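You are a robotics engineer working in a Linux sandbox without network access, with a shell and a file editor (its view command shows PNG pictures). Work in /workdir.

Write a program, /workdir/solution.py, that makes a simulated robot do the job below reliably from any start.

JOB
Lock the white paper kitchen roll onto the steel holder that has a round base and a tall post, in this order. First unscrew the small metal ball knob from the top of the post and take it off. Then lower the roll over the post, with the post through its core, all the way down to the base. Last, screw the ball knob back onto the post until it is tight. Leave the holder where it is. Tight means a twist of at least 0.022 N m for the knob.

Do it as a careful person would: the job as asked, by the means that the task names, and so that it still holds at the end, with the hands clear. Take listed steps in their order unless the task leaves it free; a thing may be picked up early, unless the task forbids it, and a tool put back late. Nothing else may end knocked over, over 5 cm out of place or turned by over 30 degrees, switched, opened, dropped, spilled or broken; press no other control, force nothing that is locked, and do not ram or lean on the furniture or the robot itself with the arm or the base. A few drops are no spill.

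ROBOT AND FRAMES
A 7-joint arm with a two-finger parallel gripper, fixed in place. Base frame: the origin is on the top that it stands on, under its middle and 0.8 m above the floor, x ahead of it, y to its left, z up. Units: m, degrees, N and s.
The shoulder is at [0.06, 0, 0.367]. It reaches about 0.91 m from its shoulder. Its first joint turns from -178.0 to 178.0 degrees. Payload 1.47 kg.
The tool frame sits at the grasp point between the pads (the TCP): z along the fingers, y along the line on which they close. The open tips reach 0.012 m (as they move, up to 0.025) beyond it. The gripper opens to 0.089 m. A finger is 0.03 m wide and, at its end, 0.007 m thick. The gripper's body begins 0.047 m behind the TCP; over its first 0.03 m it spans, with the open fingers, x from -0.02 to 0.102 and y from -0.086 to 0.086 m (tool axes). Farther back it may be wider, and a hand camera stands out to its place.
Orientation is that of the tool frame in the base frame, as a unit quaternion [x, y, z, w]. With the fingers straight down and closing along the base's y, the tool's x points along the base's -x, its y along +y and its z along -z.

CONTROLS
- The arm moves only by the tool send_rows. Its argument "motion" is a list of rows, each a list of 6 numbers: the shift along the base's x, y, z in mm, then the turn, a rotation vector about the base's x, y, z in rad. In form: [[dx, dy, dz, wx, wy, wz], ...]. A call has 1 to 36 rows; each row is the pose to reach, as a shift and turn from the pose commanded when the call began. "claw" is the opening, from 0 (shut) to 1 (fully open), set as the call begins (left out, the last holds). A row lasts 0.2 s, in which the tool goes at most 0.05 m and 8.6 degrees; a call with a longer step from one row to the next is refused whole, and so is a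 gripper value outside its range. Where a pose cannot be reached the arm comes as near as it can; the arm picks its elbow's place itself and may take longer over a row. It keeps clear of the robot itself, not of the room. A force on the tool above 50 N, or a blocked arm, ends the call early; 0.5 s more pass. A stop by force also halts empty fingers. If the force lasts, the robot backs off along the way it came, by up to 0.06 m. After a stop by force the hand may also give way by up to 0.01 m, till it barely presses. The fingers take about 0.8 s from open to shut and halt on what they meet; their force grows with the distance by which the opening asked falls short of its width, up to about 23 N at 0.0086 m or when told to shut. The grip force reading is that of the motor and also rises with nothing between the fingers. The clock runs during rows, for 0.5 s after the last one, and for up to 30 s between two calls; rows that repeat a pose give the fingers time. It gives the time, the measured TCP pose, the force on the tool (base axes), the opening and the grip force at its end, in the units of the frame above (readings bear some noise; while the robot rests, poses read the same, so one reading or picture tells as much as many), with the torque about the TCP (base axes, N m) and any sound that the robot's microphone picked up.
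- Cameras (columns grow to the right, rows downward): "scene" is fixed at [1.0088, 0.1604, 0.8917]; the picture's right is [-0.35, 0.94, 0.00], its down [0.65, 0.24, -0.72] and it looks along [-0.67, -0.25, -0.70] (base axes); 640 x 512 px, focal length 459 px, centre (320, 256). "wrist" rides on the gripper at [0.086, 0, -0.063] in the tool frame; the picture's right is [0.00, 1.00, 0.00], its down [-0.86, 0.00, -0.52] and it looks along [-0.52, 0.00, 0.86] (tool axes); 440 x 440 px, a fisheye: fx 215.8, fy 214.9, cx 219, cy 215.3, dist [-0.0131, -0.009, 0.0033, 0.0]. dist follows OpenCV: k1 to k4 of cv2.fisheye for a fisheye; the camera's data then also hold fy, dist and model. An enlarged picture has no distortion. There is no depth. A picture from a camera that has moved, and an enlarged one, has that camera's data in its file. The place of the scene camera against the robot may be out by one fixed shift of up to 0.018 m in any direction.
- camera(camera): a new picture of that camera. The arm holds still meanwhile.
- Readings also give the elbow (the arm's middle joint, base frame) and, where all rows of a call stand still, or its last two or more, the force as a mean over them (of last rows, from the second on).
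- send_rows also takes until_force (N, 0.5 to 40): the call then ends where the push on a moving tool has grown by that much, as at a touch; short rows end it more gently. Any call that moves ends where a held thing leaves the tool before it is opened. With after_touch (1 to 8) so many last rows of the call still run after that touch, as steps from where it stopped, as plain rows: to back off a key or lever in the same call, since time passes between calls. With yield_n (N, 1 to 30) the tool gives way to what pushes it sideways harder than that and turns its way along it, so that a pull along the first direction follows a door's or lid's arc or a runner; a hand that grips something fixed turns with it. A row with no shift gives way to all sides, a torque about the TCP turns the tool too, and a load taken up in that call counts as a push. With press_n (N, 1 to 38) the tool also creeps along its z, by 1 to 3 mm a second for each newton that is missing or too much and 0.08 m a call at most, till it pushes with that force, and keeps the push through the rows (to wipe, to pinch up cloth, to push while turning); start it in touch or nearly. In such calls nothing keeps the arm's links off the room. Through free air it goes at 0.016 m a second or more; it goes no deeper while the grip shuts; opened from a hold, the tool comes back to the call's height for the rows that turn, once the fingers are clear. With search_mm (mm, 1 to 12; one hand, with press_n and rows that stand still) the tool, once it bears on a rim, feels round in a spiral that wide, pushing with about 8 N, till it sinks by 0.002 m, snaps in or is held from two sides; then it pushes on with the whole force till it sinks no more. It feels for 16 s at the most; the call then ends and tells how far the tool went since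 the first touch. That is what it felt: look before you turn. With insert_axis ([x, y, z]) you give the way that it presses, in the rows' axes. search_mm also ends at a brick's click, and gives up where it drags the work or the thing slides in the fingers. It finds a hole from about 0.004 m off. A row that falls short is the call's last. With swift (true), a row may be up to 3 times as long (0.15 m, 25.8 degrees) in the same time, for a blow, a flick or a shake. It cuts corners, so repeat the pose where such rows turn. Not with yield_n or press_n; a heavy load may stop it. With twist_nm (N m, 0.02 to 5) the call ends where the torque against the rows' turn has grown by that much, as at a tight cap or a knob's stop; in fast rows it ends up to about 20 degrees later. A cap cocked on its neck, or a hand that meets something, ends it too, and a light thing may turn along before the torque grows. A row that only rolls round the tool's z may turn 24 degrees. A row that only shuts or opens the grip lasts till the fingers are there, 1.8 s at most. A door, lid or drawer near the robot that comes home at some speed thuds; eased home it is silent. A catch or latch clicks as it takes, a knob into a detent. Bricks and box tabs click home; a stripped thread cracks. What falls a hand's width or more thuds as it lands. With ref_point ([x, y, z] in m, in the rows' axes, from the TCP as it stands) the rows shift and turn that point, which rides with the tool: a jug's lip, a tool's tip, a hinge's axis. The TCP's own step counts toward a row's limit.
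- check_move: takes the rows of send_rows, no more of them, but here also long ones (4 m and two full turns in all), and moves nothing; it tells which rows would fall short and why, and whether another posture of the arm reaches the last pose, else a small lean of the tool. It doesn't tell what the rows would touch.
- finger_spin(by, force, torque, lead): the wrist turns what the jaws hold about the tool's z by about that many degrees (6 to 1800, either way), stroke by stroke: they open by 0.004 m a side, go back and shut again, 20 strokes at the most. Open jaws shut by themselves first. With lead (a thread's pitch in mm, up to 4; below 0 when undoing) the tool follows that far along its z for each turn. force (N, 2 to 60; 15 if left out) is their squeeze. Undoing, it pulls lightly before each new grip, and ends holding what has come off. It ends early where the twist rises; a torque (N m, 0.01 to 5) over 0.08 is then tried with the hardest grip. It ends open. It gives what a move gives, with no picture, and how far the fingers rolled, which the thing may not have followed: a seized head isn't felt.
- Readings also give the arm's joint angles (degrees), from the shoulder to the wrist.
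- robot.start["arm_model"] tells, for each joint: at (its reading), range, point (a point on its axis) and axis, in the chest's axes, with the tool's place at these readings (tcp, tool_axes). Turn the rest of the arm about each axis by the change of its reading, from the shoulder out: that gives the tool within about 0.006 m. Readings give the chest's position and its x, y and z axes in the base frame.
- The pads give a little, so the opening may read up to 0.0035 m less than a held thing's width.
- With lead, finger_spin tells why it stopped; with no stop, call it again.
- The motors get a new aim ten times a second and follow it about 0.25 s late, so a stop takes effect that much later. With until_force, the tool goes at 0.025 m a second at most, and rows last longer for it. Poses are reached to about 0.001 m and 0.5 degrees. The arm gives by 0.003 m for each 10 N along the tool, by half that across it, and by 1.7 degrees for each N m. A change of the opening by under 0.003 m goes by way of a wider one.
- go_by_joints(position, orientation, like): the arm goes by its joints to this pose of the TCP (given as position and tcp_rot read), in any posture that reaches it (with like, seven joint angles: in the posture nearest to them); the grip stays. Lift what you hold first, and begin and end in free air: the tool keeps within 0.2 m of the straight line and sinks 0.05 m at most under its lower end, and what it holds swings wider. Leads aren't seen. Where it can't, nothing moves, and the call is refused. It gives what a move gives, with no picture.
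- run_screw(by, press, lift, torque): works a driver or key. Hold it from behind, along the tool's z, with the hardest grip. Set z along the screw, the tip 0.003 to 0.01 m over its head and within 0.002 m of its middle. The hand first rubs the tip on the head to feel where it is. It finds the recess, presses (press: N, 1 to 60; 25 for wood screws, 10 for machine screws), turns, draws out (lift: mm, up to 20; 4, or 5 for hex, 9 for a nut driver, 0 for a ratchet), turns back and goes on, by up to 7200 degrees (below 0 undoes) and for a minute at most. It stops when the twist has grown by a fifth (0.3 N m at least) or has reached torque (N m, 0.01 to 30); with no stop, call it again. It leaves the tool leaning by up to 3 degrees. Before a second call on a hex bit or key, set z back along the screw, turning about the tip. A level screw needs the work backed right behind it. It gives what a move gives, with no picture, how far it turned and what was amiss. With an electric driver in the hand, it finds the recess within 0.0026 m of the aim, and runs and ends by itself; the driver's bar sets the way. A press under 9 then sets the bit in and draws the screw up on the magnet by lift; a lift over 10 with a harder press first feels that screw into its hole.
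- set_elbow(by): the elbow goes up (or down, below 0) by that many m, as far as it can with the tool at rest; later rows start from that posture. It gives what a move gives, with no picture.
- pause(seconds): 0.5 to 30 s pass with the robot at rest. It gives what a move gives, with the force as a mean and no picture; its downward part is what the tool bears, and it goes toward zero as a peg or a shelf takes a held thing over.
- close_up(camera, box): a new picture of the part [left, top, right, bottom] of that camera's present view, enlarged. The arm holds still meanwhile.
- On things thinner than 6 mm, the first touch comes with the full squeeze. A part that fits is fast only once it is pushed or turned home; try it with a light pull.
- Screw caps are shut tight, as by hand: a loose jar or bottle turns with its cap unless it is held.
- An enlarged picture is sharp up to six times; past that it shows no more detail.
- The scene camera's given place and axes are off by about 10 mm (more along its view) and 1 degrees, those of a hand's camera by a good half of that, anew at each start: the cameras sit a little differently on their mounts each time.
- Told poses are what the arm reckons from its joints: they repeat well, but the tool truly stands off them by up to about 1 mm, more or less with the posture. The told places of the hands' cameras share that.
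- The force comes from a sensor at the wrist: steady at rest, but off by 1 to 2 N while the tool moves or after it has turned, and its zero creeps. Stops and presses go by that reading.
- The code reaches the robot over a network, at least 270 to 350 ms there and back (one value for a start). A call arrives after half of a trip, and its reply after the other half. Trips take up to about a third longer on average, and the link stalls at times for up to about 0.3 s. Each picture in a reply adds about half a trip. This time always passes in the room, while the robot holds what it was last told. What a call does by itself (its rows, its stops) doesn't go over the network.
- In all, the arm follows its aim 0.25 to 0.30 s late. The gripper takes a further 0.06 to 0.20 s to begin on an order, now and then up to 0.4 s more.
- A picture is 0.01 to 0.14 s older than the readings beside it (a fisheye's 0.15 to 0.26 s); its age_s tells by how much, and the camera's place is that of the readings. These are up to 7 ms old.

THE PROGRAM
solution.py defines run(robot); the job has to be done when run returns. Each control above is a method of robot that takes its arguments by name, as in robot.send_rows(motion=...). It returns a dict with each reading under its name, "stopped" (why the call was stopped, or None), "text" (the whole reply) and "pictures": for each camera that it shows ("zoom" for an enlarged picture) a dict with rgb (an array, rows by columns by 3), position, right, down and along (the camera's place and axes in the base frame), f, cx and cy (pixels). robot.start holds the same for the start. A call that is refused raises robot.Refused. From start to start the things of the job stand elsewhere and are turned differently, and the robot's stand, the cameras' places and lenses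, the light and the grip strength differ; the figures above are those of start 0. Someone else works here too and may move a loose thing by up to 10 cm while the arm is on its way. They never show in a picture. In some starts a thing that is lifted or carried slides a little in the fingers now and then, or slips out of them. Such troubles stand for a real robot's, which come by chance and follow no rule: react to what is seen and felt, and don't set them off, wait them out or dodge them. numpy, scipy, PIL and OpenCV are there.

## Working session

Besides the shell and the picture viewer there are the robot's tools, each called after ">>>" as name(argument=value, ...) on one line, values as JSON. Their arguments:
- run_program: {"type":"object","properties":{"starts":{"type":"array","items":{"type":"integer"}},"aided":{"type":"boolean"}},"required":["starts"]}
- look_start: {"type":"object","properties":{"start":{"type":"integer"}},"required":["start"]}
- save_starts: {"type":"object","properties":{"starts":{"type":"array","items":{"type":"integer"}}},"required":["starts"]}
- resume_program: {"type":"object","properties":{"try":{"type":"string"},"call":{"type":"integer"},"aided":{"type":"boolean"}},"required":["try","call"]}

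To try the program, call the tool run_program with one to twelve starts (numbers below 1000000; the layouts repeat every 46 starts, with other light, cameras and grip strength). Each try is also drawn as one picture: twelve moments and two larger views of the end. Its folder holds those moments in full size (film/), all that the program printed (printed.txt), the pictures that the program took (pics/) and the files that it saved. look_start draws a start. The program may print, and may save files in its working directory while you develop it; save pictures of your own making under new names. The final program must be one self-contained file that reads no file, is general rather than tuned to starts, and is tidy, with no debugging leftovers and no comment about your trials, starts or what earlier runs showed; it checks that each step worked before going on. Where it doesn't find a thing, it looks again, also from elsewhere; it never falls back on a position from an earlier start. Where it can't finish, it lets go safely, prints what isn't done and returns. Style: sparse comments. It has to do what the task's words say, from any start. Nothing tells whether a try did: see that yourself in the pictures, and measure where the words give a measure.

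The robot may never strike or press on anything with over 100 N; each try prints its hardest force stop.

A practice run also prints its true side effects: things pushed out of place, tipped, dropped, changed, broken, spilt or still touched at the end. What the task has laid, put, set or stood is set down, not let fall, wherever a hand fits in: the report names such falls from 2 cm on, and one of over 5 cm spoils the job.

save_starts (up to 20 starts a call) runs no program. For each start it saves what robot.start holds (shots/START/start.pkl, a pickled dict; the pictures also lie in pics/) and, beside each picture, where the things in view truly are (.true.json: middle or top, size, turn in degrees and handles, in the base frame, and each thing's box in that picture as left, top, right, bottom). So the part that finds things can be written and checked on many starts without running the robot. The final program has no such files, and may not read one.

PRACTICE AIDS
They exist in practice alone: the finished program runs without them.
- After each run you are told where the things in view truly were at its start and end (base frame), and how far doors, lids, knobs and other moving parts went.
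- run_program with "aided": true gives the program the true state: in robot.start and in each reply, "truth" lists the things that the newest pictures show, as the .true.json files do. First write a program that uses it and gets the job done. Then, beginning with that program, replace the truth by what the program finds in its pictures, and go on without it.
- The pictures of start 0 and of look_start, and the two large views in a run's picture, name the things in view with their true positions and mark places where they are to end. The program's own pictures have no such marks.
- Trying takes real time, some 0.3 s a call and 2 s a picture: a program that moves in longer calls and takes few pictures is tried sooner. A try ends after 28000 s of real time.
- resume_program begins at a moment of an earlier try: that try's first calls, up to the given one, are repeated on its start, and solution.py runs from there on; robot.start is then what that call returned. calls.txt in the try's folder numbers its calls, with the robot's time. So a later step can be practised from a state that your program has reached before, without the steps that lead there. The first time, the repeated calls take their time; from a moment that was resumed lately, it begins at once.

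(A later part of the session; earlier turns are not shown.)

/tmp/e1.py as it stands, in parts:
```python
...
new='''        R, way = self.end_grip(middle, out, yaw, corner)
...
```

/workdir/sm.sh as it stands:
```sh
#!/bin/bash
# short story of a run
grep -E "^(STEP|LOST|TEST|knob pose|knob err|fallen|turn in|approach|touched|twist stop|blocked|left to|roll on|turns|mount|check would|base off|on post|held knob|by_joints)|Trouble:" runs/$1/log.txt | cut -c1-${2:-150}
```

>>> run_program(starts=[138,139,143,144,152,154,156,159,163,164,172,173], aided=true)

```text
start 138: the program ran to its end; ended at 624 s after 145 calls; force stops 0; side effects: none; picture: runs/054_start138/film.png
truly, at the start (base frame, m): kitchen roll stand middle [0.302, -0.07, 0.138], turned -73.0 degrees; kitchen roll middle [0.739, -0.04, 0.113], turned 85.0 degrees; knob middle [0.302, -0.07, 0.275], turned -73.0 degrees
truly, at the end (base frame, m): kitchen roll stand middle [0.302, -0.07, 0.138], turned -80.0 degrees; kitchen roll middle [0.304, -0.063, 0.125], turned -25.0 degrees; knob middle [0.302, -0.07, 0.275], turned 148.0 degrees
Done: the roll is on the holder and the knob is tight.

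start 139: the program ran to its end; ended at 604 s after 150 calls; force stops 0; side effects: none; picture: runs/054_start139/film.png
truly, at the start (base frame, m): kitchen roll stand middle [0.416, -0.01, 0.138], turned 140.0 degrees; kitchen roll middle [0.643, 0.051, 0.113], turned 43.0 degrees; knob middle [0.416, -0.01, 0.275], turned 139.0 degrees
truly, at the end (base frame, m): kitchen roll stand middle [0.413, -0.01, 0.138], turned 138.0 degrees; kitchen roll middle [0.404, -0.013, 0.125], turned 28.0 degrees; knob middle [0.413, -0.01, 0.275], turned -22.0 degrees
Done: the roll is on the holder and the knob is tight.

start 143: the program ran to its end; ended at 794 s after 211 calls; force stops 0; side effects: none; picture: runs/054_start143/film.png
truly, at the start (base frame, m): kitchen roll stand middle [0.326, -0.042, 0.138], turned 9.0 degrees; kitchen roll middle [0.83, 0.033, 0.113], turned 31.0 degrees; knob middle [0.326, -0.042, 0.275], turned 9.0 degrees
truly, at the end (base frame, m): kitchen roll stand middle [0.327, -0.042, 0.138], turned 11.0 degrees; kitchen roll middle [0.33, -0.037, 0.125], turned -65.0 degrees; knob middle [0.327, -0.042, 0.275], turned 90.0 degrees
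truly, parts that move: drip tray slides from 0 (shut) to 85 (open) mm: 0 at the start, 0 to 0 on the way, 0 at the end; tomato ketchup bottle flip lid turns from 0 (shut) to 150 (open) degrees: -0 at the start, -0 to -0 on the way, -0 at the end
Looking for the knob: the knob slipped out of the fingers.
Looking for the knob: the knob slipped out of the fingers.
Done: the roll is on the holder and the knob is tight.

start 144: the program ran to its end; ended at 736 s after 164 calls; force stops 0; side effects: none; picture: runs/054_start144/film.png
truly, at the start (base frame, m): kitchen roll stand middle [0.149, -0.18, 0.138], turned 63.0 degrees; kitchen roll middle [0.47, -0.444, 0.113], turned -126.0 degrees; knob middle [0.149, -0.18, 0.275], turned 63.0 degrees
truly, at the end (base frame, m): kitchen roll stand middle [0.149, -0.18, 0.138], turned 63.0 degrees; kitchen roll middle [0.157, -0.176, 0.125], turned 118.0 degrees; knob middle [0.149, -0.18, 0.275], turned -73.0 degrees
Looking for the roll: the roll slipped out of the fingers.
Done: the roll is on the holder and the knob is tight.

start 152: the program ran to its end; ended at 936 s after 341 calls; force stops 0; side effects: roll stand/cap tipped; roll stand/cap on the floor; picture: runs/054_start152/film.png
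truly, at the start (base frame, m): kitchen roll stand middle [0.001, -0.29, 0.138], turned 114.0 degrees; kitchen roll middle [0.083, 0.348, 0.113], turned 66.0 degrees; knob middle [0.001, -0.29, 0.275], turned 114.0 degrees
truly, at the end (base frame, m): kitchen roll stand middle [0.003, -0.287, 0.138], turned 115.0 degrees; kitchen roll middle [0.003, -0.28, 0.125], turned -126.0 degrees
truly, parts that move: tomato ketchup bottle flip lid turns from 0 (shut) to 150 (open) degrees: -0 at the start, -0 to -0 on the way, -0 at the end; dial turns from 0 (shut) to 355 (open) degrees: 0 at the start, 0 to 0 on the way, 0 at the end
Looking for the knob: the knob slipped out of the fingers.
Looking for the knob: the knob slipped out of the fingers.
Not done: screwing the knob back on tight (the knob was not found or could not be gripped).

start 154: the program ran to its end; ended at 648 s after 158 calls; force stops 0; side effects: none; picture: runs/054_start154/film.png
truly, at the start (base frame, m): kitchen roll stand middle [0.096, -0.301, 0.138], turned 11.0 degrees; kitchen roll middle [0.003, 0.372, 0.113], turned -89.0 degrees; knob middle [0.096, -0.301, 0.275], turned 11.0 degrees
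truly, at the end (base frame, m): kitchen roll stand middle [0.095, -0.3, 0.138], turned 9.0 degrees; kitchen roll middle [0.093, -0.294, 0.125], turned 89.0 degrees; knob middle [0.095, -0.3, 0.275], turned -128.0 degrees
truly, parts that move: tomato ketchup bottle flip lid turns from 0 (shut) to 150 (open) degrees: -0 at the start, -0 to -0 on the way, -0 at the end; dial turns from 0 (shut) to 355 (open) degrees: 0 at the start, 0 to 0 on the way, 0 at the end
Done: the roll is on the holder and the knob is tight.

start 156: the program ran to its end; ended at 655 s after 142 calls; force stops 0; side effects: none; picture: runs/054_start156/film.png
truly, at the start (base frame, m): kitchen roll stand middle [0.014, -0.231, 0.138], turned 110.0 degrees; kitchen roll middle [0.084, -0.668, 0.113], turned -100.0 degrees; knob middle [0.014, -0.231, 0.275], turned 110.0 degrees
truly, at the end (base frame, m): kitchen roll stand middle [0.014, -0.231, 0.138], turned 108.0 degrees; kitchen roll middle [0.02, -0.232, 0.125], turned 158.0 degrees; knob middle [0.014, -0.231, 0.275], turned -146.0 degrees
truly, parts that move: drip tray slides from 0 (shut) to 85 (open) mm: 0 at the start, 0 to 0 on the way, 0 at the end
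Done: the roll is on the holder and the knob is tight.

start 159: the program ran to its end; ended at 649 s after 139 calls; force stops 0; side effects: none; picture: runs/054_start159/film.png
truly, at the start (base frame, m): kitchen roll stand middle [0.063, -0.257, 0.138], turned 70.0 degrees; kitchen roll middle [0.09, 0.313, 0.113], turned 68.0 degrees; knob middle [0.063, -0.257, 0.275], turned 70.0 degrees
truly, at the end (base frame, m): kitchen roll stand middle [0.063, -0.256, 0.138], turned 69.0 degrees; kitchen roll middle [0.07, -0.255, 0.125], turned 163.0 degrees; knob middle [0.063, -0.256, 0.275], turned 165.0 degrees
Done: the roll is on the holder and the knob is tight.

start 163: the program ran to its end; ended at 803 s after 162 calls; force stops 0; side effects: none; picture: runs/054_start163/film.png
truly, at the start (base frame, m): kitchen roll stand middle [0.051, -0.209, 0.138], turned -97.0 degrees; kitchen roll middle [0.018, -0.425, 0.113], turned -156.0 degrees; knob middle [0.051, -0.209, 0.275], turned -97.0 degrees
truly, at the end (base frame, m): kitchen roll stand middle [0.05, -0.208, 0.138], turned -101.0 degrees; kitchen roll middle [0.058, -0.209, 0.125], turned 114.0 degrees; knob middle [0.05, -0.208, 0.275], turned -116.0 degrees; bun bottom middle [0.268, -0.268, 0.028]
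Done: the roll is on the holder and the knob is tight.

start 164: the program ran to its end; ended at 590 s after 148 calls; force stops 0; side effects: none; picture: runs/054_start164/film.png
truly, at the start (base frame, m): kitchen roll stand middle [0.009, 0.622, 0.138], turned -110.0 degrees; kitchen roll middle [0.059, 0.284, 0.113], turned -161.0 degrees; knob middle [0.009, 0.622, 0.275], turned -110.0 degrees
truly, at the end (base frame, m): kitchen roll stand middle [0.01, 0.622, 0.138], turned -114.0 degrees; kitchen roll middle [0.007, 0.615, 0.125], turned -158.0 degrees; knob middle [0.01, 0.622, 0.275], turned -152.0 degrees
Done: the roll is on the holder and the knob is tight.

start 172: the program ran to its end; ended at 642 s after 147 calls; force stops 0; side effects: none; picture: runs/054_start172/film.png
truly, at the start (base frame, m): kitchen roll stand middle [-0.011, 0.424, 0.138], turned -42.0 degrees; kitchen roll middle [0.083, -0.215, 0.113], turned 109.0 degrees; knob middle [-0.011, 0.424, 0.275], turned -42.0 degrees
truly, at the end (base frame, m): kitchen roll stand middle [-0.011, 0.423, 0.138], turned -50.0 degrees; kitchen roll middle [-0.011, 0.417, 0.125], turned 15.0 degrees; knob middle [-0.011, 0.423, 0.275], turned -121.0 degrees
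truly, parts that move: tomato ketchup bottle flip lid turns from 0 (shut) to 150 (open) degrees: -0 at the start, -0 to -0 on the way, -0 at the end; griddle dial turns from 0 (shut) to 240 (open) degrees: 0 at the start, 0 to 0 on the way, 0 at the end; drip tray slides from 0 (shut) to 85 (open) mm: 0 at the start, 0 to 0 on the way, 0 at the end
Done: the roll is on the holder and the knob is tight.

start 173: the program ran to its end; ended at 592 s after 144 calls; force stops 0; side effects: none; picture: runs/054_start173/film.png
truly, at the start (base frame, m): kitchen roll stand middle [0.451, 0.404, 0.138], turned -52.0 degrees; kitchen roll middle [0.259, 0.16, 0.113], turned 175.0 degrees; knob middle [0.451, 0.404, 0.275], turned -52.0 degrees
truly, at the end (base frame, m): kitchen roll stand middle [0.451, 0.404, 0.138], turned -52.0 degrees; kitchen roll middle [0.444, 0.401, 0.125], turned -83.0 degrees; knob middle [0.451, 0.404, 0.275], turned -90.0 degrees
Done: the roll is on the holder and the knob is tight.
```

```bash
cd /workdir; ./sm.sh 054_start152 170 | head -40; grep -n -B7 -A3 "^LOST" runs/054_start152/log.txt | cut -c1-330
```

```text
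STEP finding the holder and the roll
mount [-0.0048  0.0039 -0.0002  0.0027 -0.001  -0.0013] post [ 0.0011 -0.2892  0.    ] worst 1.5296 err [0.0001 0.0008]
STEP taking the knob off
on post 0.263 [ 0.0001 -0.      0.    ] [0.0003 0.0007]
turns 2281.0
approach 55 -1.9677 0.0757
STEP lowering the roll over the post
base off [0.0004 0.0018 0.    ] 0.5169
left to fall 0.0152
roll on? 0.8062 [0.0015 0.006  0.0144]
STEP screwing the knob back on tight
knob pose 0.69 [ 0.0117 -0.5751 -0.0031] [-0.018   0.0009  0.9998] ([0.012, -0.58, 0.013], 0, -113.0)
knob pose 0.64 [ 0.1412 -0.6208  0.0307] [0.0034 0.9994 0.0352] ([0.012, -0.58, 0.013], 0, -113.0)
approach 53 0.0 0.0794
knob pose 0.82 [ 0.0122 -0.5782  0.0113] [-0.0119 -0.0292  0.9995] ([0.012, -0.58, 0.013], 0, -113.0)
knob err [ 0.0001  0.0011 -0.0005] True
held knob [ 0.0073 -0.0006  0.0305] true (array([0.0006, 0.0006, 0.0454]), 6)
touched at 0.285
touched after search at 0.2852
LOST [ 0.0039 -0.2929  0.    ]
knob pose 0.37 [ 0.0104 -0.2519  0.0631] [0.9998 0.0014 0.0217] ([0.0, -0.309, 0.253], 90, 3.0)
knob pose 0.34 [-0.0146 -0.23    0.041 ] [-0.9968  0.0577  0.055 ] ([0.0, -0.309, 0.253], 90, 3.0)
knob pose 0.65 [ 0.0001 -0.3088  0.2513] [ 0.0595 -0.9982  0.0017] ([0.0, -0.309, 0.253], 90, 3.0)
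approach 75 1.8247 0.013
knob pose 0.69 [ 0.0002 -0.3087  0.2535] [ 0.0664 -0.9978 -0.005 ] ([0.0, -0.309, 0.253], 90, 3.0)
knob err [0.0001 0.001  0.    ] True
approach 39 -1.9009 0.0681
LOST [ 0.0252 -0.5739  0.    ]
knob pose 0.51 [ 0.1431 -0.6202  0.0296] [0.0059 0.9998 0.0165] ([0.012, -0.579, 0.323], 13, -83.0)
approach 63 1.7838 0.0836
knob pose 0.28 [ 0.1514 -0.6022  0.0116] [-0.9449 -0.3197 -0.0709] ([0.012, -0.579, 0.323], 13, -83.0)
knob pose 0.37 [ 0.1801 -0.4642  0.0133] [-0.7647 -0.6421  0.0547] ([0.012, -0.579, 0.323], 13, -83.0)
knob pose 0.39 [-0.1745 -0.3282  0.037 ] [ 0.0339 -0.9807 -0.1927] ([0.012, -0.579, 0.323], 13, -83.0)
knob pose 0.0 [-0.1476 -0.859  -0.0403] [ 0.9885  0.0382 -0.1464] ([0.012, -0.579, 0.323], 13, -83.0)
knob pose 0.0 [-0.1447 -0.7882 -0.0393] [ 0.109  -0.9927  0.051 ] ([0.012, -0.579, 0.323], 13, -83.0)
knob pose 0.49 [ 0.1495 -0.6209  0.0134] [-0.0008  0.9896  0.1437] ([0.012, -0.579, 0.323], 13, -83.0)
knob pose 0.0 [ 0.1502 -0.7597 -0.04  ] [-0.0545  0.9985  0.0085] ([0.012, -0.579, 0.323], 13, -83.0)
approach 63 1.7932 0.0849
knob pose 0.24 [ 0.1456 -0.6455 -0.0181] [-0.9373 -0.3455 -0.0452] ([0.012, -0.579, 0.323], 13, -83.0)
by_joints refused [ 0.1037 -0.2852  0.4   ] -81.2393
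146-  . 487.5 [0.0001, -0.2899, 0.3153] J [-99, -35, -2, 150, -1, 64, -45] F [6.5, -1.4, 13.3] T -0.02 op 0.0303    
147-  . 489.2 [-0.0003, -0.2897, 0.3155] J [-99, -35, -2, 150, -2, 65, -46] F [2.9, -1.7, 0.9] T 0.0 op 0.0303 stopped in row 4: the force on the tool changed by as much a   [('stand', [0.0, -0.29, 0.138], 0, 114.0), ('roll', [0.0, -0.284, 0.125], 0, -128.0), ('knob', [0.0, -0.289, 0.283], 0, -78.0)]
148-touched at 0.285
149-  . 506.8 [0.0012, -0.2927, 0.3157] J [-97, -34, -4, 149, -2, 65, -44] F [1.51, -1.2, 4.96] T -0.01 op 0.0303    
150-touched after search at 0.2852
151-  . 508.4 [0.0, -0.2927, 0.3282] J [-97, -34, -4, 148, -2, 67, -44] F [-0.1, -0.1, -0.1] T 0.0 op 0.0303    
152-  . 511.9 [0.0039, -0.2929, 0.329] J [-89, -35, -10, 147, -6, 68, -84] F [0.1, 0.1, -0.5] T -0.01 op 0.0 stopped in row 11: the held thing left the tool; the command   [('stand', [0.003, -0.287, 0.138], 0, 115.0), ('roll', [0.003, -0.28, 0.125], 0, -126.0), ('knob', [0.0, -0.309, 0.253], 90, 3.0)]
153:LOST [ 0.0039 -0.2929  0.    ]
154-  . 514.1 [0.004, -0.2925, 0.4001] J [-90, -36, -8, 137, -5, 80, -85] F [0.4, -0.1, -0.1] T -0.01 op 0.0    
155-  . 518.8 [0.0035, -0.2932, 0.3299] J [-111, -35, 9, 147, 6, 68, -5] F [-0.9, 0.0, 0.5] T 0.0 op 0.0887    
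156-measure KNOB 0.2 0.13 [-0.0067 -0.2999  0.2768]
--
203-  . 562.7 [0.001, -0.336, 0.3298] J [-90, -6, -7, 122, -5, 86, -9] F [0.1, -0.1, -0.6] T 0.0 op 0.0323    
204-  . 565.0 [0.0013, -0.3359, 0.3301] J [-93, -26, -6, 141, -3, 64, -11] F [-0.4, 0.3, -0.2] T 0.01 op 0.0323    
205-  . 569.0 [0.0249, -0.575, 0.33] J [-92, 21, -2, 90, 1, 70, 61] F [-2.0, 0.1, 0.9] T 0.01 op 0.0323    
206-pick_out ROLL [0.58, 0.32, 0.26, 0.24] 0.7 [ 0.0018 -0.2755  0.0132]
207-check every row is in reach
208-  . 575.0 [0.0239, -0.5738, 0.3303] J [-68, 15, -10, 111, -63, 60, 115] F [-3.4, 1.8, 1.8] T 0.38 op 0.0323    
209-  . 581.7 [0.0252, -0.5739, 0.1938] J [-68, 30, -11, 113, -71, 52, 132] F [-0.2, 0.3, -0.1] T 0.03 op 0.0 stopped in row 29: the held thing left the tool; the command   [('stand', [0.003, -0.287, 0.138], 0, 115.0), ('roll', [0.003, -0.28, 0.125], 0, -126.0), ('knob', [0.012, -0.579, 0.323], 13, -83.0)]
210:LOST [ 0.0252 -0.5739  0.    ]
211-  . 584.2 [0.0249, -0.5747, 0.3299] J [-67, 15, -11, 111, -63, 60, 115] F [0.3, 0.0, 0.4] T -0.01 op 0.0    
212-  . 587.8 [0.0247, -0.5749, 0.4004] J [-87, 20, -8, 79, 3, 81, 60] F [1.4, -1.7, -0.9] T 0.0 op 0.0    
213-  . 591.0 [0.0248, -0.575, 0.4003] J [-87, 20, -8, 79, 3, 81, 60] F [1.28, -1.65, -0.82] T 0.01 op 0.0887    
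```

View /workdir/runs/054_start152/film.png

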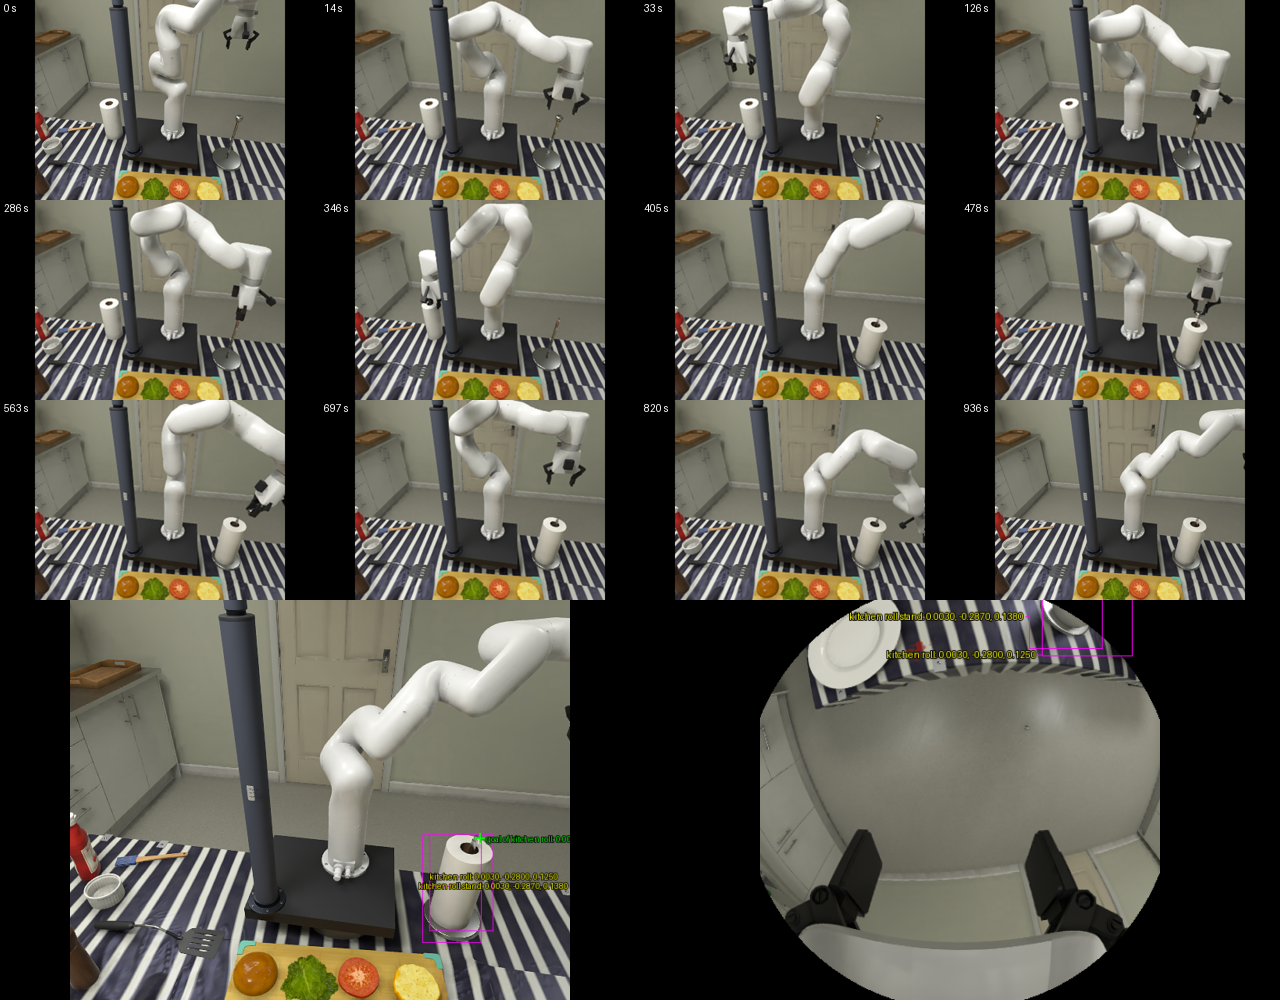

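```bash
cd /workdir; sed -n 128,147p runs/054_start152/log.txt | cut -c1-170; grep -h "^held knob" runs/0[345]*/log.txt | sed 's/array//; s/[][(),]//g' | awk '{printf "est %.1f %.1f true %.1f %.1f tilt %s\n", 1000*$3,1000*$5,1000*$7,1000*$9,$10}' | sort -k6 -n | awk '{a[NR]=$0} END{print NR; for(i=1;i<=NR;i++) if(i<5||i>NR-14) print a[i]}'
```

```text
  . 450.9 [0.0006, -0.2886, 0.3295] J [-94, -36, -6, 148, -4, 67, -41] F [0.8, 0.0, -1.1] T -0.01 op 0.0309    
measure STUD 0.41 0.41 [ 0.0016 -0.2896 -0.0095]
  . 456.0 [-0.0004, -0.2897, 0.3306] J [-107, -36, 5, 148, 3, 68, 12] F [-0.1, -0.1, -0.2] T 0.0 op 0.0309    
measure STUD 0.34 0.25 [-0.01   -0.2894 -0.0022]
  . 462.4 [0.0006, -0.2894, 0.3303] J [-90, -36, -10, 148, -6, 68, -84] F [1.1, -0.1, -1.1] T -0.01 op 0.0303    
pick_out ROLL [0.42, 0.27, 0.27, 0.26] 0.66 [ 0.0008 -0.2836  0.0141]
  . 466.6 [0.0004, -0.2834, 0.3293] J [-100, -37, -2, 149, -1, 68, -44] F [0.7, -0.1, -1.0] T -0.01 op 0.0303    
measure STUD 0.39 0.38 [ 0.0016 -0.2897 -0.0062]
  . 471.7 [0.0008, -0.2837, 0.3304] J [-114, -38, 10, 149, 7, 68, 8] F [-0.5, -0.1, -0.2] T -0.01 op 0.0303    
measure STUD 0.45 0.45 [ 0.0005 -0.2901 -0.0055]
  . 478.2 [0.0008, -0.2836, 0.3296] J [-90, -37, -10, 149, -6, 68, -84] F [0.9, 0.1, -0.9] T -0.01 op 0.0303    
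pick_out ROLL [0.39, 0.29, 0.28, 0.27] 0.65 [ 0.0023 -0.2845  0.014 ]
  . 482.3 [0.0022, -0.2842, 0.3299] J [-100, -37, -1, 149, -1, 68, -44] F [0.6, -0.1, -0.7] T -0.01 op 0.0303    
measure STUD 0.48 0.47 [ 0.0012 -0.2894 -0.0078]
stud off [ 0.0013 -0.0085  0.    ] [ 0.0026 -0.003 ]
measure KNOB 0.39 0.34 [ 0.0067 -0.2899  0.2994]
held knob [ 0.0073 -0.0006  0.0305] true (array([0.0006, 0.0006, 0.0454]), 6)
  . 486.2 [0.0004, -0.2885, 0.3163] J [-100, -35, -2, 150, -1, 65, -45] F [2.7, 0.2, 7.0] T -0.02 op 0.0303    
  . 487.5 [0.0001, -0.2899, 0.3153] J [-99, -35, -2, 150, -1, 64, -45] F [6.5, -1.4, 13.3] T -0.02 op 0.0303    
  . 489.2 [-0.0003, -0.2897, 0.3155] J [-99, -35, -2, 150, -2, 65, -46] F [2.9, -1.7, 0.9] T 0.0 op 0.0303 stopped in row 4: the force on the tool changed by as much a   
60
est -0.9 25.2 true 0.6 24.8 tilt 0
est -0.1 25.5 true 0.7 25.4 tilt 2
est 0.2 24.9 true 0.1 25.4 tilt 0
est 0.3 25.5 true 0.4 25.4 tilt 0
est -0.1 26.8 true -0.0 27.0 tilt 0
est -0.4 26.4 true -0.3 27.0 tilt 1
est -0.8 26.2 true 0.5 27.0 tilt 1
est 0.0 26.8 true 0.5 27.1 tilt 0
est 1.0 26.5 true 1.3 27.1 tilt 0
est -0.6 26.8 true 0.0 27.2 tilt 0
est 0.8 26.5 true 1.6 27.2 tilt 1
est 0.1 26.6 true 0.1 27.4 tilt 0
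est -0.5 28.1 true 0.4 28.8 tilt 0
est 0.9 27.8 true 0.6 28.8 tilt 0
est -0.1 29.4 true 0.3 29.5 tilt 0
est -1.8 32.6 true -0.4 31.7 tilt 5
est -0.9 32.0 true -0.3 32.1 tilt 0
est 7.3 30.5 true 0.6 45.4 tilt 6
```

```bash
cd /workdir; cat parts/vision.py | sed -n 1,346p
```

```text
"""Lock a kitchen roll onto its holder: unscrew the knob, lower the roll over the post, screw the knob on tight.

Things are found by fitting their outlines to the pictures. What slips out of the fingers is found and taken up again.
"""
from contextlib import suppress
from copy import copy
from itertools import combinations

import cv2
import numpy as np
from scipy.optimize import least_squares
from scipy.spatial.transform import Rotation as Rot

UP = np.array([0.0, 0.0, 1.0])


def unit(v):
    return v / (np.linalg.norm(v, axis=-1, keepdims=True) + 1e-12)


def at(p, z):
    return np.array([p[0], p[1], z])


def apart(a, b):
    return np.linalg.norm((a - b)[..., :2], axis=-1)


def wrap(angle):
    return (angle + 180.0) % 360.0 - 180.0


def compass(n):
    a = 2 * np.pi * np.arange(n) / n
    return np.c_[np.cos(a), np.sin(a), 0 * a]


def first(row):
    return row[0]


class Shape:
    """A round body: rows of (radius, height, part) from its foot up; part 0 is not looked for."""

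    def __init__(self, profile, marks=(), grain=48):
        rows = np.array(profile, float)
        self.r, self.z, self.part = rows[:, 0], rows[:, 1], rows[:, 2].astype(int)
        self.marks, self.grain = marks, grain
        self.middle = 0.5 * (self.z[0] + self.z[-1])
        faces = unit(np.c_[np.diff(self.z), -np.diff(self.r)])
        self.faces = np.vstack([[0, -1], faces, [0, 1]])

    def outline(self, foot, axis, eye, fine=1):
        """Points, tangents and parts of the outline that an eye sees."""
        sight = eye - foot
        high = sight @ axis
        e1 = unit(sight - high * axis + 1e-9 * np.cross(axis, [1.0, 0.3, 0.0]))
        frame = np.array([e1, np.cross(axis, e1), axis])
        far = sight @ e1
        a = (np.arange(self.grain * fine) + 0.5) * 2 * np.pi / (self.grain * fine)
        c, s = np.cos(a), np.sin(a)
        out = []

        def ring(r, z, part, keep):
            out.append(np.c_[r * c, r * s, z + 0 * c, -s, c, 0 * c, part + 0 * c][keep])

        for i, (r, z, part) in enumerate(zip(self.r, self.z, self.part)):
            lo, hi = self.faces[i], self.faces[i + 1]
            if part and lo[0] * hi[1] - lo[1] * hi[0] > 0:
                front = [n[0] * (far * c - r) + n[1] * (high - z) > 0 for n in (lo, hi)]
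                ring(r, z, part, front[0] != front[1])
            if part and i + 1 < len(self.r) and hi[0] > 0.1:
                cos = (r - hi[1] / hi[0] * (high - z)) / max(far, 1e-6)
                dr, dz = self.r[i + 1] - r, self.z[i + 1] - z
                n = int(np.clip(np.hypot(dr, dz) / r * self.grain / 8, 1, 14) * fine)
                t = (np.arange(n) + 0.5) / n
                for sin in (np.sqrt(1 - cos ** 2) * np.array([1, -1]) if abs(cos) < 1 else ()):
                    along = np.tile([dr * cos, dr * sin, dz, part], (n, 1))
                    out.append(np.c_[(r + t * dr) * cos, (r + t * dr) * sin, z + t * dz, along])
        for r, z, part in self.marks:
            if abs(high - z) > 0.3 * far:
                ring(r, z, part, slice(None))
        out = np.vstack(out)
        out = out[~self.hides(out[:, :3], np.array([far, 0, high]))]
        return foot + out[:, :3] @ frame, unit(out[:, 3:6]) @ frame, out[:, 6].astype(int)

    def hides(self, points, eye):
        ray = eye - points
        rise = np.where(np.abs(ray[:, 2:]) < 1e-6, 1e-6, ray[:, 2:])
        ends = (self.z - points[:, 2:]) / rise
        lo, hi = np.minimum(ends[:, :-1], ends[:, 1:]), np.maximum(ends[:, :-1], ends[:, 1:])
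        near = -np.sum(points[:, :2] * ray[:, :2], 1) / (np.sum(ray[:, :2] ** 2, 1) + 1e-12)
        t = np.hstack([ends, np.clip(near[:, None], lo, hi)])
        q = points[:, None] + t[..., None] * ray[:, None]
        solid = np.hstack([self.r + 0 * ends, np.interp(q[:, len(self.r):, 2], self.z, self.r)])
        return np.any((t > 1e-3) & (t < 1) & (np.hypot(q[..., 0], q[..., 1]) < solid - 2e-4), 1)


class View:
    """A picture with its camera. tool is the hand's orientation, for a camera that rides on it."""

    def __init__(self, picture, tool=Rot.identity(), mount=np.zeros(6)):
        self.pic, self.tool = picture, tool
        self.rgb = np.asarray(picture["rgb"])
        self.fisheye = picture.get("model") == "fisheye"
        self.aim(mount)
        h, w = self.rgb.shape[:2]
        self.valid = np.zeros((h, w), np.float32)
        self.valid[3:-3, 3:-3] = 1
        if self.fisheye:
            v, u = np.mgrid[:h, :w]
            self.valid *= (np.hypot(u - w / 2, v - h / 2) < 0.505 * w) & (v < 0.8 * h)
        tone = np.sqrt(self.rgb.astype(np.float32) + 10)
        tone = cv2.GaussianBlur(tone, (0, 0), 0.7 if self.fisheye else 0.9)
        self.gx = cv2.Sobel(tone, cv2.CV_32F, 1, 0, scale=1 / 8)
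        self.gy = cv2.Sobel(tone, cv2.CV_32F, 0, 1, scale=1 / 8)
        slope = np.sqrt((self.gx ** 2 + self.gy ** 2).mean(2))
        self.faint = float(np.clip(4 * np.percentile(slope[self.valid > 0], 25), 0.05, 0.16))

    def aim(self, mount):
        """mount: the camera's shift and turn, in tool axes, against what it tells."""
        self.eye = self.pic["position"] + self.tool.apply(mount[:3])
        told = np.array([self.pic[k] for k in ("right", "down", "along")], float)
        self.axes = Rot.from_rotvec(self.tool.apply(mount[3:])).apply(told)

    def squeezed(self, middle, factors):
        """This view of a soft thing that is scaled about middle by factors along the tool's axes."""
        flat = self.tool.as_matrix() @ np.diag(factors) @ self.tool.as_matrix().T
        view = copy(self)
        view.eye, view.axes = middle + np.linalg.solve(flat, self.eye - middle), self.axes @ flat
        return view

    def project(self, points):
        q = (points - self.eye) @ self.axes.T
        p = self.pic
        if self.fisheye:
            r = np.hypot(q[..., 0], q[..., 1]) + 1e-9
            t = np.minimum(np.arctan2(r, q[..., 2]), 1.5)
            k, t2 = p["dist"], t * t
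            scale = t * (1 + t2 * (k[0] + t2 * (k[1] + t2 * (k[2] + t2 * k[3])))) / r
        else:
            scale = 1 / np.maximum(q[..., 2], 1e-3)
        return np.stack([p["cx"] - 0.5 + p["f"] * q[..., 0] * scale,
                         p["cy"] - 0.5 + p.get("fy", p["f"]) * q[..., 1] * scale], -1)

    @staticmethod
    def sample(image, uv):
        return cv2.remap(image, np.atleast_2d(uv[..., 0]).astype(np.float32),
                         np.atleast_2d(uv[..., 1]).astype(np.float32), cv2.INTER_LINEAR)

    def sees(self, points):
        return self.sample(self.valid, self.project(np.atleast_2d(points)))[0] > 0.5

    def normals(self, points, tangents):
        d = unit(self.project(points + 1e-4 * tangents) - self.project(points))
        return np.c_[d[:, 1], -d[:, 0]]

    def grain(self, blur):
        """The edges' direction as a doubled angle, of length 1 where it is clear."""
        xx, yy, xy = [cv2.GaussianBlur(m.mean(2), (0, 0), blur)
                      for m in (self.gx ** 2, self.gy ** 2, self.gx * self.gy)]
        weight = self.valid / (xx + yy + self.faint ** 2)
        return np.dstack([(xx - yy) * weight, 2 * xy * weight, self.valid])

    def edges(self, uv, normals, reach):
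        """Distance along each normal to the likeliest edge, and that edge's strength (0 to 1)."""
        steps = np.arange(-int(reach) - 2, int(reach) + 3)
        line = uv[:, None] + steps[:, None] * normals[:, None]
        gx, gy = self.sample(self.gx, line), self.sample(self.gy, line)
        nx, ny = normals[:, :1, None], normals[:, 1:, None]
        across = np.sqrt(((gx * nx + gy * ny) ** 2).mean(2))
        along = np.sqrt(((gx * ny - gy * nx) ** 2).mean(2))
        left, mid, right = across[:, :-2], across[:, 1:-1], across[:, 2:]
        clean = np.maximum(mid - 2 * along[:, 1:-1], 0)
        strength = clean / (clean + self.faint) * (mid >= left) * (mid > right)
        strength = strength * self.sample(self.valid, line)[:, 1:-1]
        k = np.argmax(strength * np.exp(-0.5 * (steps[1:-1] / reach) ** 2), 1)
        i = np.arange(len(k))
        bend = np.minimum(left[i, k] - 2 * mid[i, k] + right[i, k], -1e-6)
        return steps[1:-1][k] + np.clip(0.5 * (left - right)[i, k] / bend, -0.5, 0.5), strength[i, k]


def rate(view, field, shape, foot, axis, offsets):
    """How well the outline lies along the picture's edges at each offset: 0 by chance, 1 at best."""
    points, tangents, part = shape.outline(foot, axis, view.eye)
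    if not len(points):
        return np.zeros(len(offsets))
    n = view.normals(points, tangents)
    got = view.sample(field, view.project(points + offsets[:, None]))
    agree = got[..., 0] * (n[:, 0] ** 2 - n[:, 1] ** 2) + got[..., 1] * 2 * n[:, 0] * n[:, 1]
    parts = [agree[:, part == k].sum(1) / (0.5 * got[:, part == k, 2].sum(1) + 0.5 * np.sum(part == k) + 2)
             for k in np.unique(part)]
    return 0.6 * np.mean(parts, 0) + 0.4 * np.min(parts, 0)


def search(view, shape, centre, span, step, axis=UP, blur=1.0, keep=4, gap=0.04, where=None):
    """The places around centre, at its height, whose outline fits best: (score, foot), best first."""
    field = view.grain(blur)
    cells = int(np.ceil(span / (10 * step) - 0.5))
    within = np.mgrid[-4.5:5, -4.5:5, 0:1].reshape(3, -1).T * step
    scores, feet = [], []
    for cell in np.mgrid[-cells:cells + 1, -cells:cells + 1, 0:1].reshape(3, -1).T * 10 * step:
        foot = centre + cell
        if np.linalg.norm(cell) > span + 7 * step or (where and not where(foot)):
            continue
        if view.sees(foot + np.outer([shape.z[0], shape.z[-1]], axis)).any():
            scores.append(rate(view, field, shape, foot, axis, within))
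            feet.append(foot + within)
    found = []
    if scores:
        scores, feet = np.concatenate(scores), np.vstack(feet)
        while len(found) < keep and scores.max() > 0:
            best = int(np.argmax(scores))
            found.append((float(scores[best]), feet[best]))
            scores[np.linalg.norm(feet - feet[best], axis=1) < gap] = -1
    return found


def snap(view, shape, foot, axis, span, depth):
    """The best place within span across the line of sight and depth along it: (score, foot)."""
    sight = foot + shape.middle * axis - view.eye
    far = np.linalg.norm(sight)
    side = unit(np.cross(view.axes[1], sight))
    frame = np.array([side, np.cross(unit(sight), side), unit(sight)])
    pixel = far / view.pic["f"]
    for step in (max(span / 9, pixel), pixel):
        deep = min(step * far / shape.r.max(), depth / 2) + 1e-9
        n, m = int(np.ceil(span / step)), int(round(depth / deep))
        offsets = np.mgrid[-n:n + 1, -n:n + 1, -m:m + 1].reshape(3, -1).T * [step, step, deep] @ frame
        scores = rate(view, view.grain(0.6 * step / pixel + 0.3), shape, foot, axis, offsets)
        foot, span, depth = foot + offsets[np.argmax(scores)], 1.5 * step, min(depth, 1.5 * deep)
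    return float(scores.max()), foot


def fit(views, shape, foot, axis=UP, shift=(0.01, 0.01, 0.01), tilt=0.0, reach=4.0):
    """Pull a shape's outline onto the edges nearby. Gives its foot, its axis and the share matched."""
    middle = shape.middle
    pivot = foot + middle * axis
    across = unit(np.cross(axis, np.eye(3)[np.argmin(np.abs(axis))]))
    hinges = np.array([across, np.cross(axis, across)])
    spread = np.r_[shift, np.radians([tilt, tilt])]
    x = np.zeros(5)
    for width in list(np.geomspace(reach, 1.6, 6)) + [1.6]:
        centre = pivot + x[:3] * spread[:3]
        now = Rot.from_rotvec(x[3:] * spread[3:] @ hinges).apply(axis)
        rows, gaps, weights, hits = [], [], [], []
        for view in views:
            points, tangents, _ = shape.outline(centre - middle * now, now, view.eye, fine=3)
            keep = view.sees(points) if len(points) else []
            if np.sum(keep) < 8:
                continue
            points, n = points[keep], view.normals(points[keep], tangents[keep])
            uv = view.project(points)
            gap, strength = view.edges(uv, n, width)
            moves = list(np.eye(3)) + [np.cross(h, points - centre) for h in hinges]
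            slopes = [np.sum((view.project(points + 1e-5 * m) - uv) * n, 1) / 1e-5 for m in moves]
            rows.append(np.array(slopes).T * spread)
            gaps.append(gap)
            weights.append(strength)
            hits.append((np.abs(gap) < 1.3) & (strength > 0.3))
        if not rows:
            return foot, axis, 0.0
        rows, gaps, weights = np.vstack(rows), np.concatenate(gaps), np.concatenate(weights)
        dx = np.zeros(5)
        for soft in (0.6 * width, 0.4 * width, 0.3 * width, 0.3 * width):
            w = weights / (1 + ((gaps - rows @ dx) / soft) ** 2) ** 2 * 0.3
            dx = np.linalg.solve(rows.T @ (w[:, None] * rows) + np.eye(5), rows.T @ (w * gaps) - x)
        x += dx
    now = Rot.from_rotvec(x[3:] * spread[3:] @ hinges).apply(axis)
    return pivot + x[:3] * spread[:3] - middle * now, now, float(np.concatenate(hits).mean())


def refine(view, shape, foot, axis, **how):
    """Fit a guess and rate it: (score, middle, axis)."""
    foot, axis, _ = fit([view], shape, foot, axis, **how)
    score = rate(view, view.grain(0.9), shape, foot, axis, np.zeros((1, 3)))[0]
    return float(score), foot + shape.middle * axis, axis


def ringed(view, shape, foot, axis):
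    """The share of the outline that lies on an edge, on its worst three eighths."""
    points, tangents, _ = shape.outline(foot, axis, view.eye, fine=2)
    uv = view.project(points)
    gap, strength = view.edges(uv, view.normals(points, tangents), 3)
    hits = (np.abs(gap) < max(2, 0.0008 * view.pic["f"] / np.linalg.norm(foot - view.eye))) & (strength > 0.3)
    round_it = np.argsort(np.arctan2(*(uv - uv.mean(0)).T))
    return np.sort([eighth.mean() for eighth in np.array_split(hits[round_it], 8)])[:3].mean()


def steely(view, middle):
    """1 if the patch round a point is grey and mottled like polished steel, less if only mottled, 0 if plain."""
    disc = np.mgrid[-8:9, -8:9].reshape(2, -1).T * 0.00135
    disc = disc[np.linalg.norm(disc, axis=1) < 0.011]
    rgb = view.sample(view.rgb, view.project(middle + disc @ view.axes[:2]))[0].astype(float)
    tone = rgb.mean(1) / np.percentile(view.rgb.mean(2), 95)
    colour = np.median(np.ptp(rgb, axis=1) / (rgb.max(1) + 20))
    note("steely", np.round([np.ptp(np.percentile(tone, [5, 95])), np.mean((tone > 0.35) & (tone < 0.82)), colour], 2), middle)  #dev
    if np.ptp(np.percentile(tone, [5, 95])) < 0.19:
        return 0.0
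    return 1.0 if np.mean((tone > 0.35) & (tone < 0.82)) > 0.22 and colour < 0.3 else 0.85


def slide(view, point, z):
    """Move a point along the line of sight to height z."""
    return view.eye + (point - view.eye) * (z - view.eye[2]) / (point[2] - view.eye[2])


def solve_mount(sightings, guess):
    """The hand camera's mount and the post's place from (view, seen point, true height, doubt in range)."""
    def misses(x):
        out = [x[:3] / 0.006, x[3:6] / 0.012]
        for view, seen, z, doubt in sightings:
            ray = Rot.from_rotvec(view.tool.apply(x[3:6])).apply(seen - view.eye)
            miss = view.eye + view.tool.apply(x[:3]) + ray - at(x[6:], z)
            deep = miss @ unit(ray)
            out += [(miss - deep * unit(ray)) / (0.002 * np.linalg.norm(ray)), [deep / doubt]]
        return np.concatenate(out)

    best = least_squares(misses, np.r_[np.zeros(6), guess[:2]], loss="soft_l1", x_scale=0.001)
    return best.x[:6], at(best.x[6:], 0), float(np.abs(best.fun[6:]).max())


def bare_table(views, cell=0.004):
    """The bare points of the table, and how far it is bare round each of them."""
    grid = np.mgrid[-0.4:0.95:cell, -0.8:0.8:cell, 0:1][..., 0].transpose(1, 2, 0)

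    def near(image):
        return cv2.GaussianBlur(image.astype(np.float32), (0, 0), 0.016 / cell)

    maps = []
    for view in views:
        uv = view.project(grid)
        seen = view.sample(view.valid, uv) * (uv[..., 1] < 0.57 * len(view.rgb))
        seen *= unit(view.eye - grid)[..., 2] > 0.55
        grey = cv2.GaussianBlur(view.sample(np.log(view.rgb.astype(np.float32) + 15).mean(2), uv), (0, 0), 0.8)
        maps.append((view.eye, near(seen) > 0.9, grey - near(grey)))

    # Only what lies in the table's plane looks the same from two places.
    agree, votes = np.zeros(grid.shape[:2]), np.zeros(grid.shape[:2])
    for (eye1, seen1, a), (eye2, seen2, b) in combinations(maps, 2):
        if apart(eye1, eye2) > 0.08:
            votes += seen1 & seen2
            agree += seen1 & seen2 & (near(a * b) > 0.8 * np.sqrt(near(a * a) * near(b * b)) + 0.004)
    bare = (agree >= 1) & (agree >= 0.4 * votes)
    room = cv2.distanceTransform(bare.astype(np.uint8), cv2.DIST_L2, 5) * cell
    return grid[bare], room[bare]
```

```bash
cd /workdir; sed -n 116,128p runs/054_start152/log.txt | cut -c1-170; grep -n "zoom\|camera\|close_up" runs/054_start152/calls.txt | awk '$2>440 && $2<490'; ls runs/054_start152/pics | sed -n 1,400p | grep png | awk -F_ '$1>=84 && $1<=112' | tr '\n' ' '
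```

```text
  . 415.0 [0.0118, -0.5779, 0.3293] J [-91, 21, -4, 89, 2, 70, -1] F [-0.9, -0.1, 0.6] T 0.01 op 0.0884    
  . 423.2 [0.0113, -0.5782, 0.1513] J [-92, 33, -3, 101, 2, 45, -2] F [0.1, 0.1, 0.4] T 0.0 op 0.0884    
  . 427.0 [0.0118, -0.578, 0.0866] J [-92, 41, -3, 101, 3, 39, -2] F [-0.1, -0.2, -0.1] T 0.0 op 0.0884    
steely [1.06 0.55 0.07] [ 0.0122 -0.5782  0.0113]
knob pose 0.82 [ 0.0122 -0.5782  0.0113] [-0.0119 -0.0292  0.9995] ([0.012, -0.58, 0.013], 0, -113.0)
knob err [ 0.0001  0.0011 -0.0005] True
  . 433.9 [0.0121, -0.5781, 0.0668] J [-92, 43, -3, 101, 4, 36, -2] F [-0.16, -0.01, -0.07] T 0.01 op 0.0496    
  . 437.3 [0.012, -0.5792, 0.0262] J [-93, 49, -2, 99, 2, 32, -1] F [0.2, -0.1, 0.0] T -0.01 op 0.0496    
  . 439.8 [0.0121, -0.5794, 0.0263] J [-93, 49, -2, 98, 2, 33, -1] F [-0.02, -0.04, 0.07] T -0.01 op 0.0309    
  . 441.8 [0.0118, -0.5778, 0.0864] J [-93, 41, -2, 101, 3, 38, -2] F [-0.1, -0.3, -0.5] T 0.0 op 0.0309    
  . 445.5 [0.0113, -0.5779, 0.33] J [-90, 21, -5, 89, 2, 70, -1] F [0.0, 0.0, -0.4] T -0.01 op 0.0309    
  . 449.1 [0.0006, -0.2899, 0.3301] J [-94, -35, -6, 148, -4, 68, -41] F [0.7, -0.1, -1.0] T -0.01 op 0.0309    
  . 450.9 [0.0006, -0.2886, 0.3295] J [-94, -36, -6, 148, -4, 67, -41] F [0.8, 0.0, -1.1] T -0.01 op 0.0309    
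97:97 451.3 s camera
98:98 451.9 s close_up
100:100 456.3 s camera
101:101 456.9 s close_up
103:103 462.9 s camera
105:105 467.0 s camera
106:106 467.7 s close_up
108:108 472.1 s camera
109:109 472.7 s close_up
111:111 478.6 s camera
113:113 482.7 s camera
114:114 483.3 s close_up
115:115 484.0 s close_up
089_wrist.png 090_zoom.png 091_zoom.png 094_wrist.png 096_zoom.png 097_zoom.png 098_zoom.png 100_wrist.png 106_wrist.png 107_zoom.png 
```

```bash
cd /workdir; ls runs/054_start152/pics | grep png | awk -F_ '$1>=107 && $1<=150' | tr '\n' ' '; python3 - <<'E'
from PIL import Image
import glob,os
f=sorted(glob.glob('runs/054_start152/pics/*.png'))
f=[x for x in f if 118<=int(os.path.basename(x)[:3])<=142][:12]
print([os.path.basename(x) for x in f])
o=Image.new('RGB',(1560,1170))
for i,x in enumerate(f): o.paste(Image.open(x).convert('RGB').resize((390,390)),(390*(i%4),390*(i//4)))
o.save('a.png')
E
```

```text
107_zoom.png 116_wrist.png 117_zoom.png 119_wrist.png 120_zoom.png 122_wrist.png 124_wrist.png 125_zoom.png 127_wrist.png 128_zoom.png 131_wrist.png 133_wrist.png 134_zoom.png 135_zoom.png 145_wrist.png 146_zoom.png 147_zoom.png 150_wrist.png ['119_wrist.png', '120_zoom.png', '122_wrist.png', '124_wrist.png', '125_zoom.png', '127_wrist.png', '128_zoom.png', '131_wrist.png', '133_wrist.png', '134_zoom.png', '135_zoom.png']
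```

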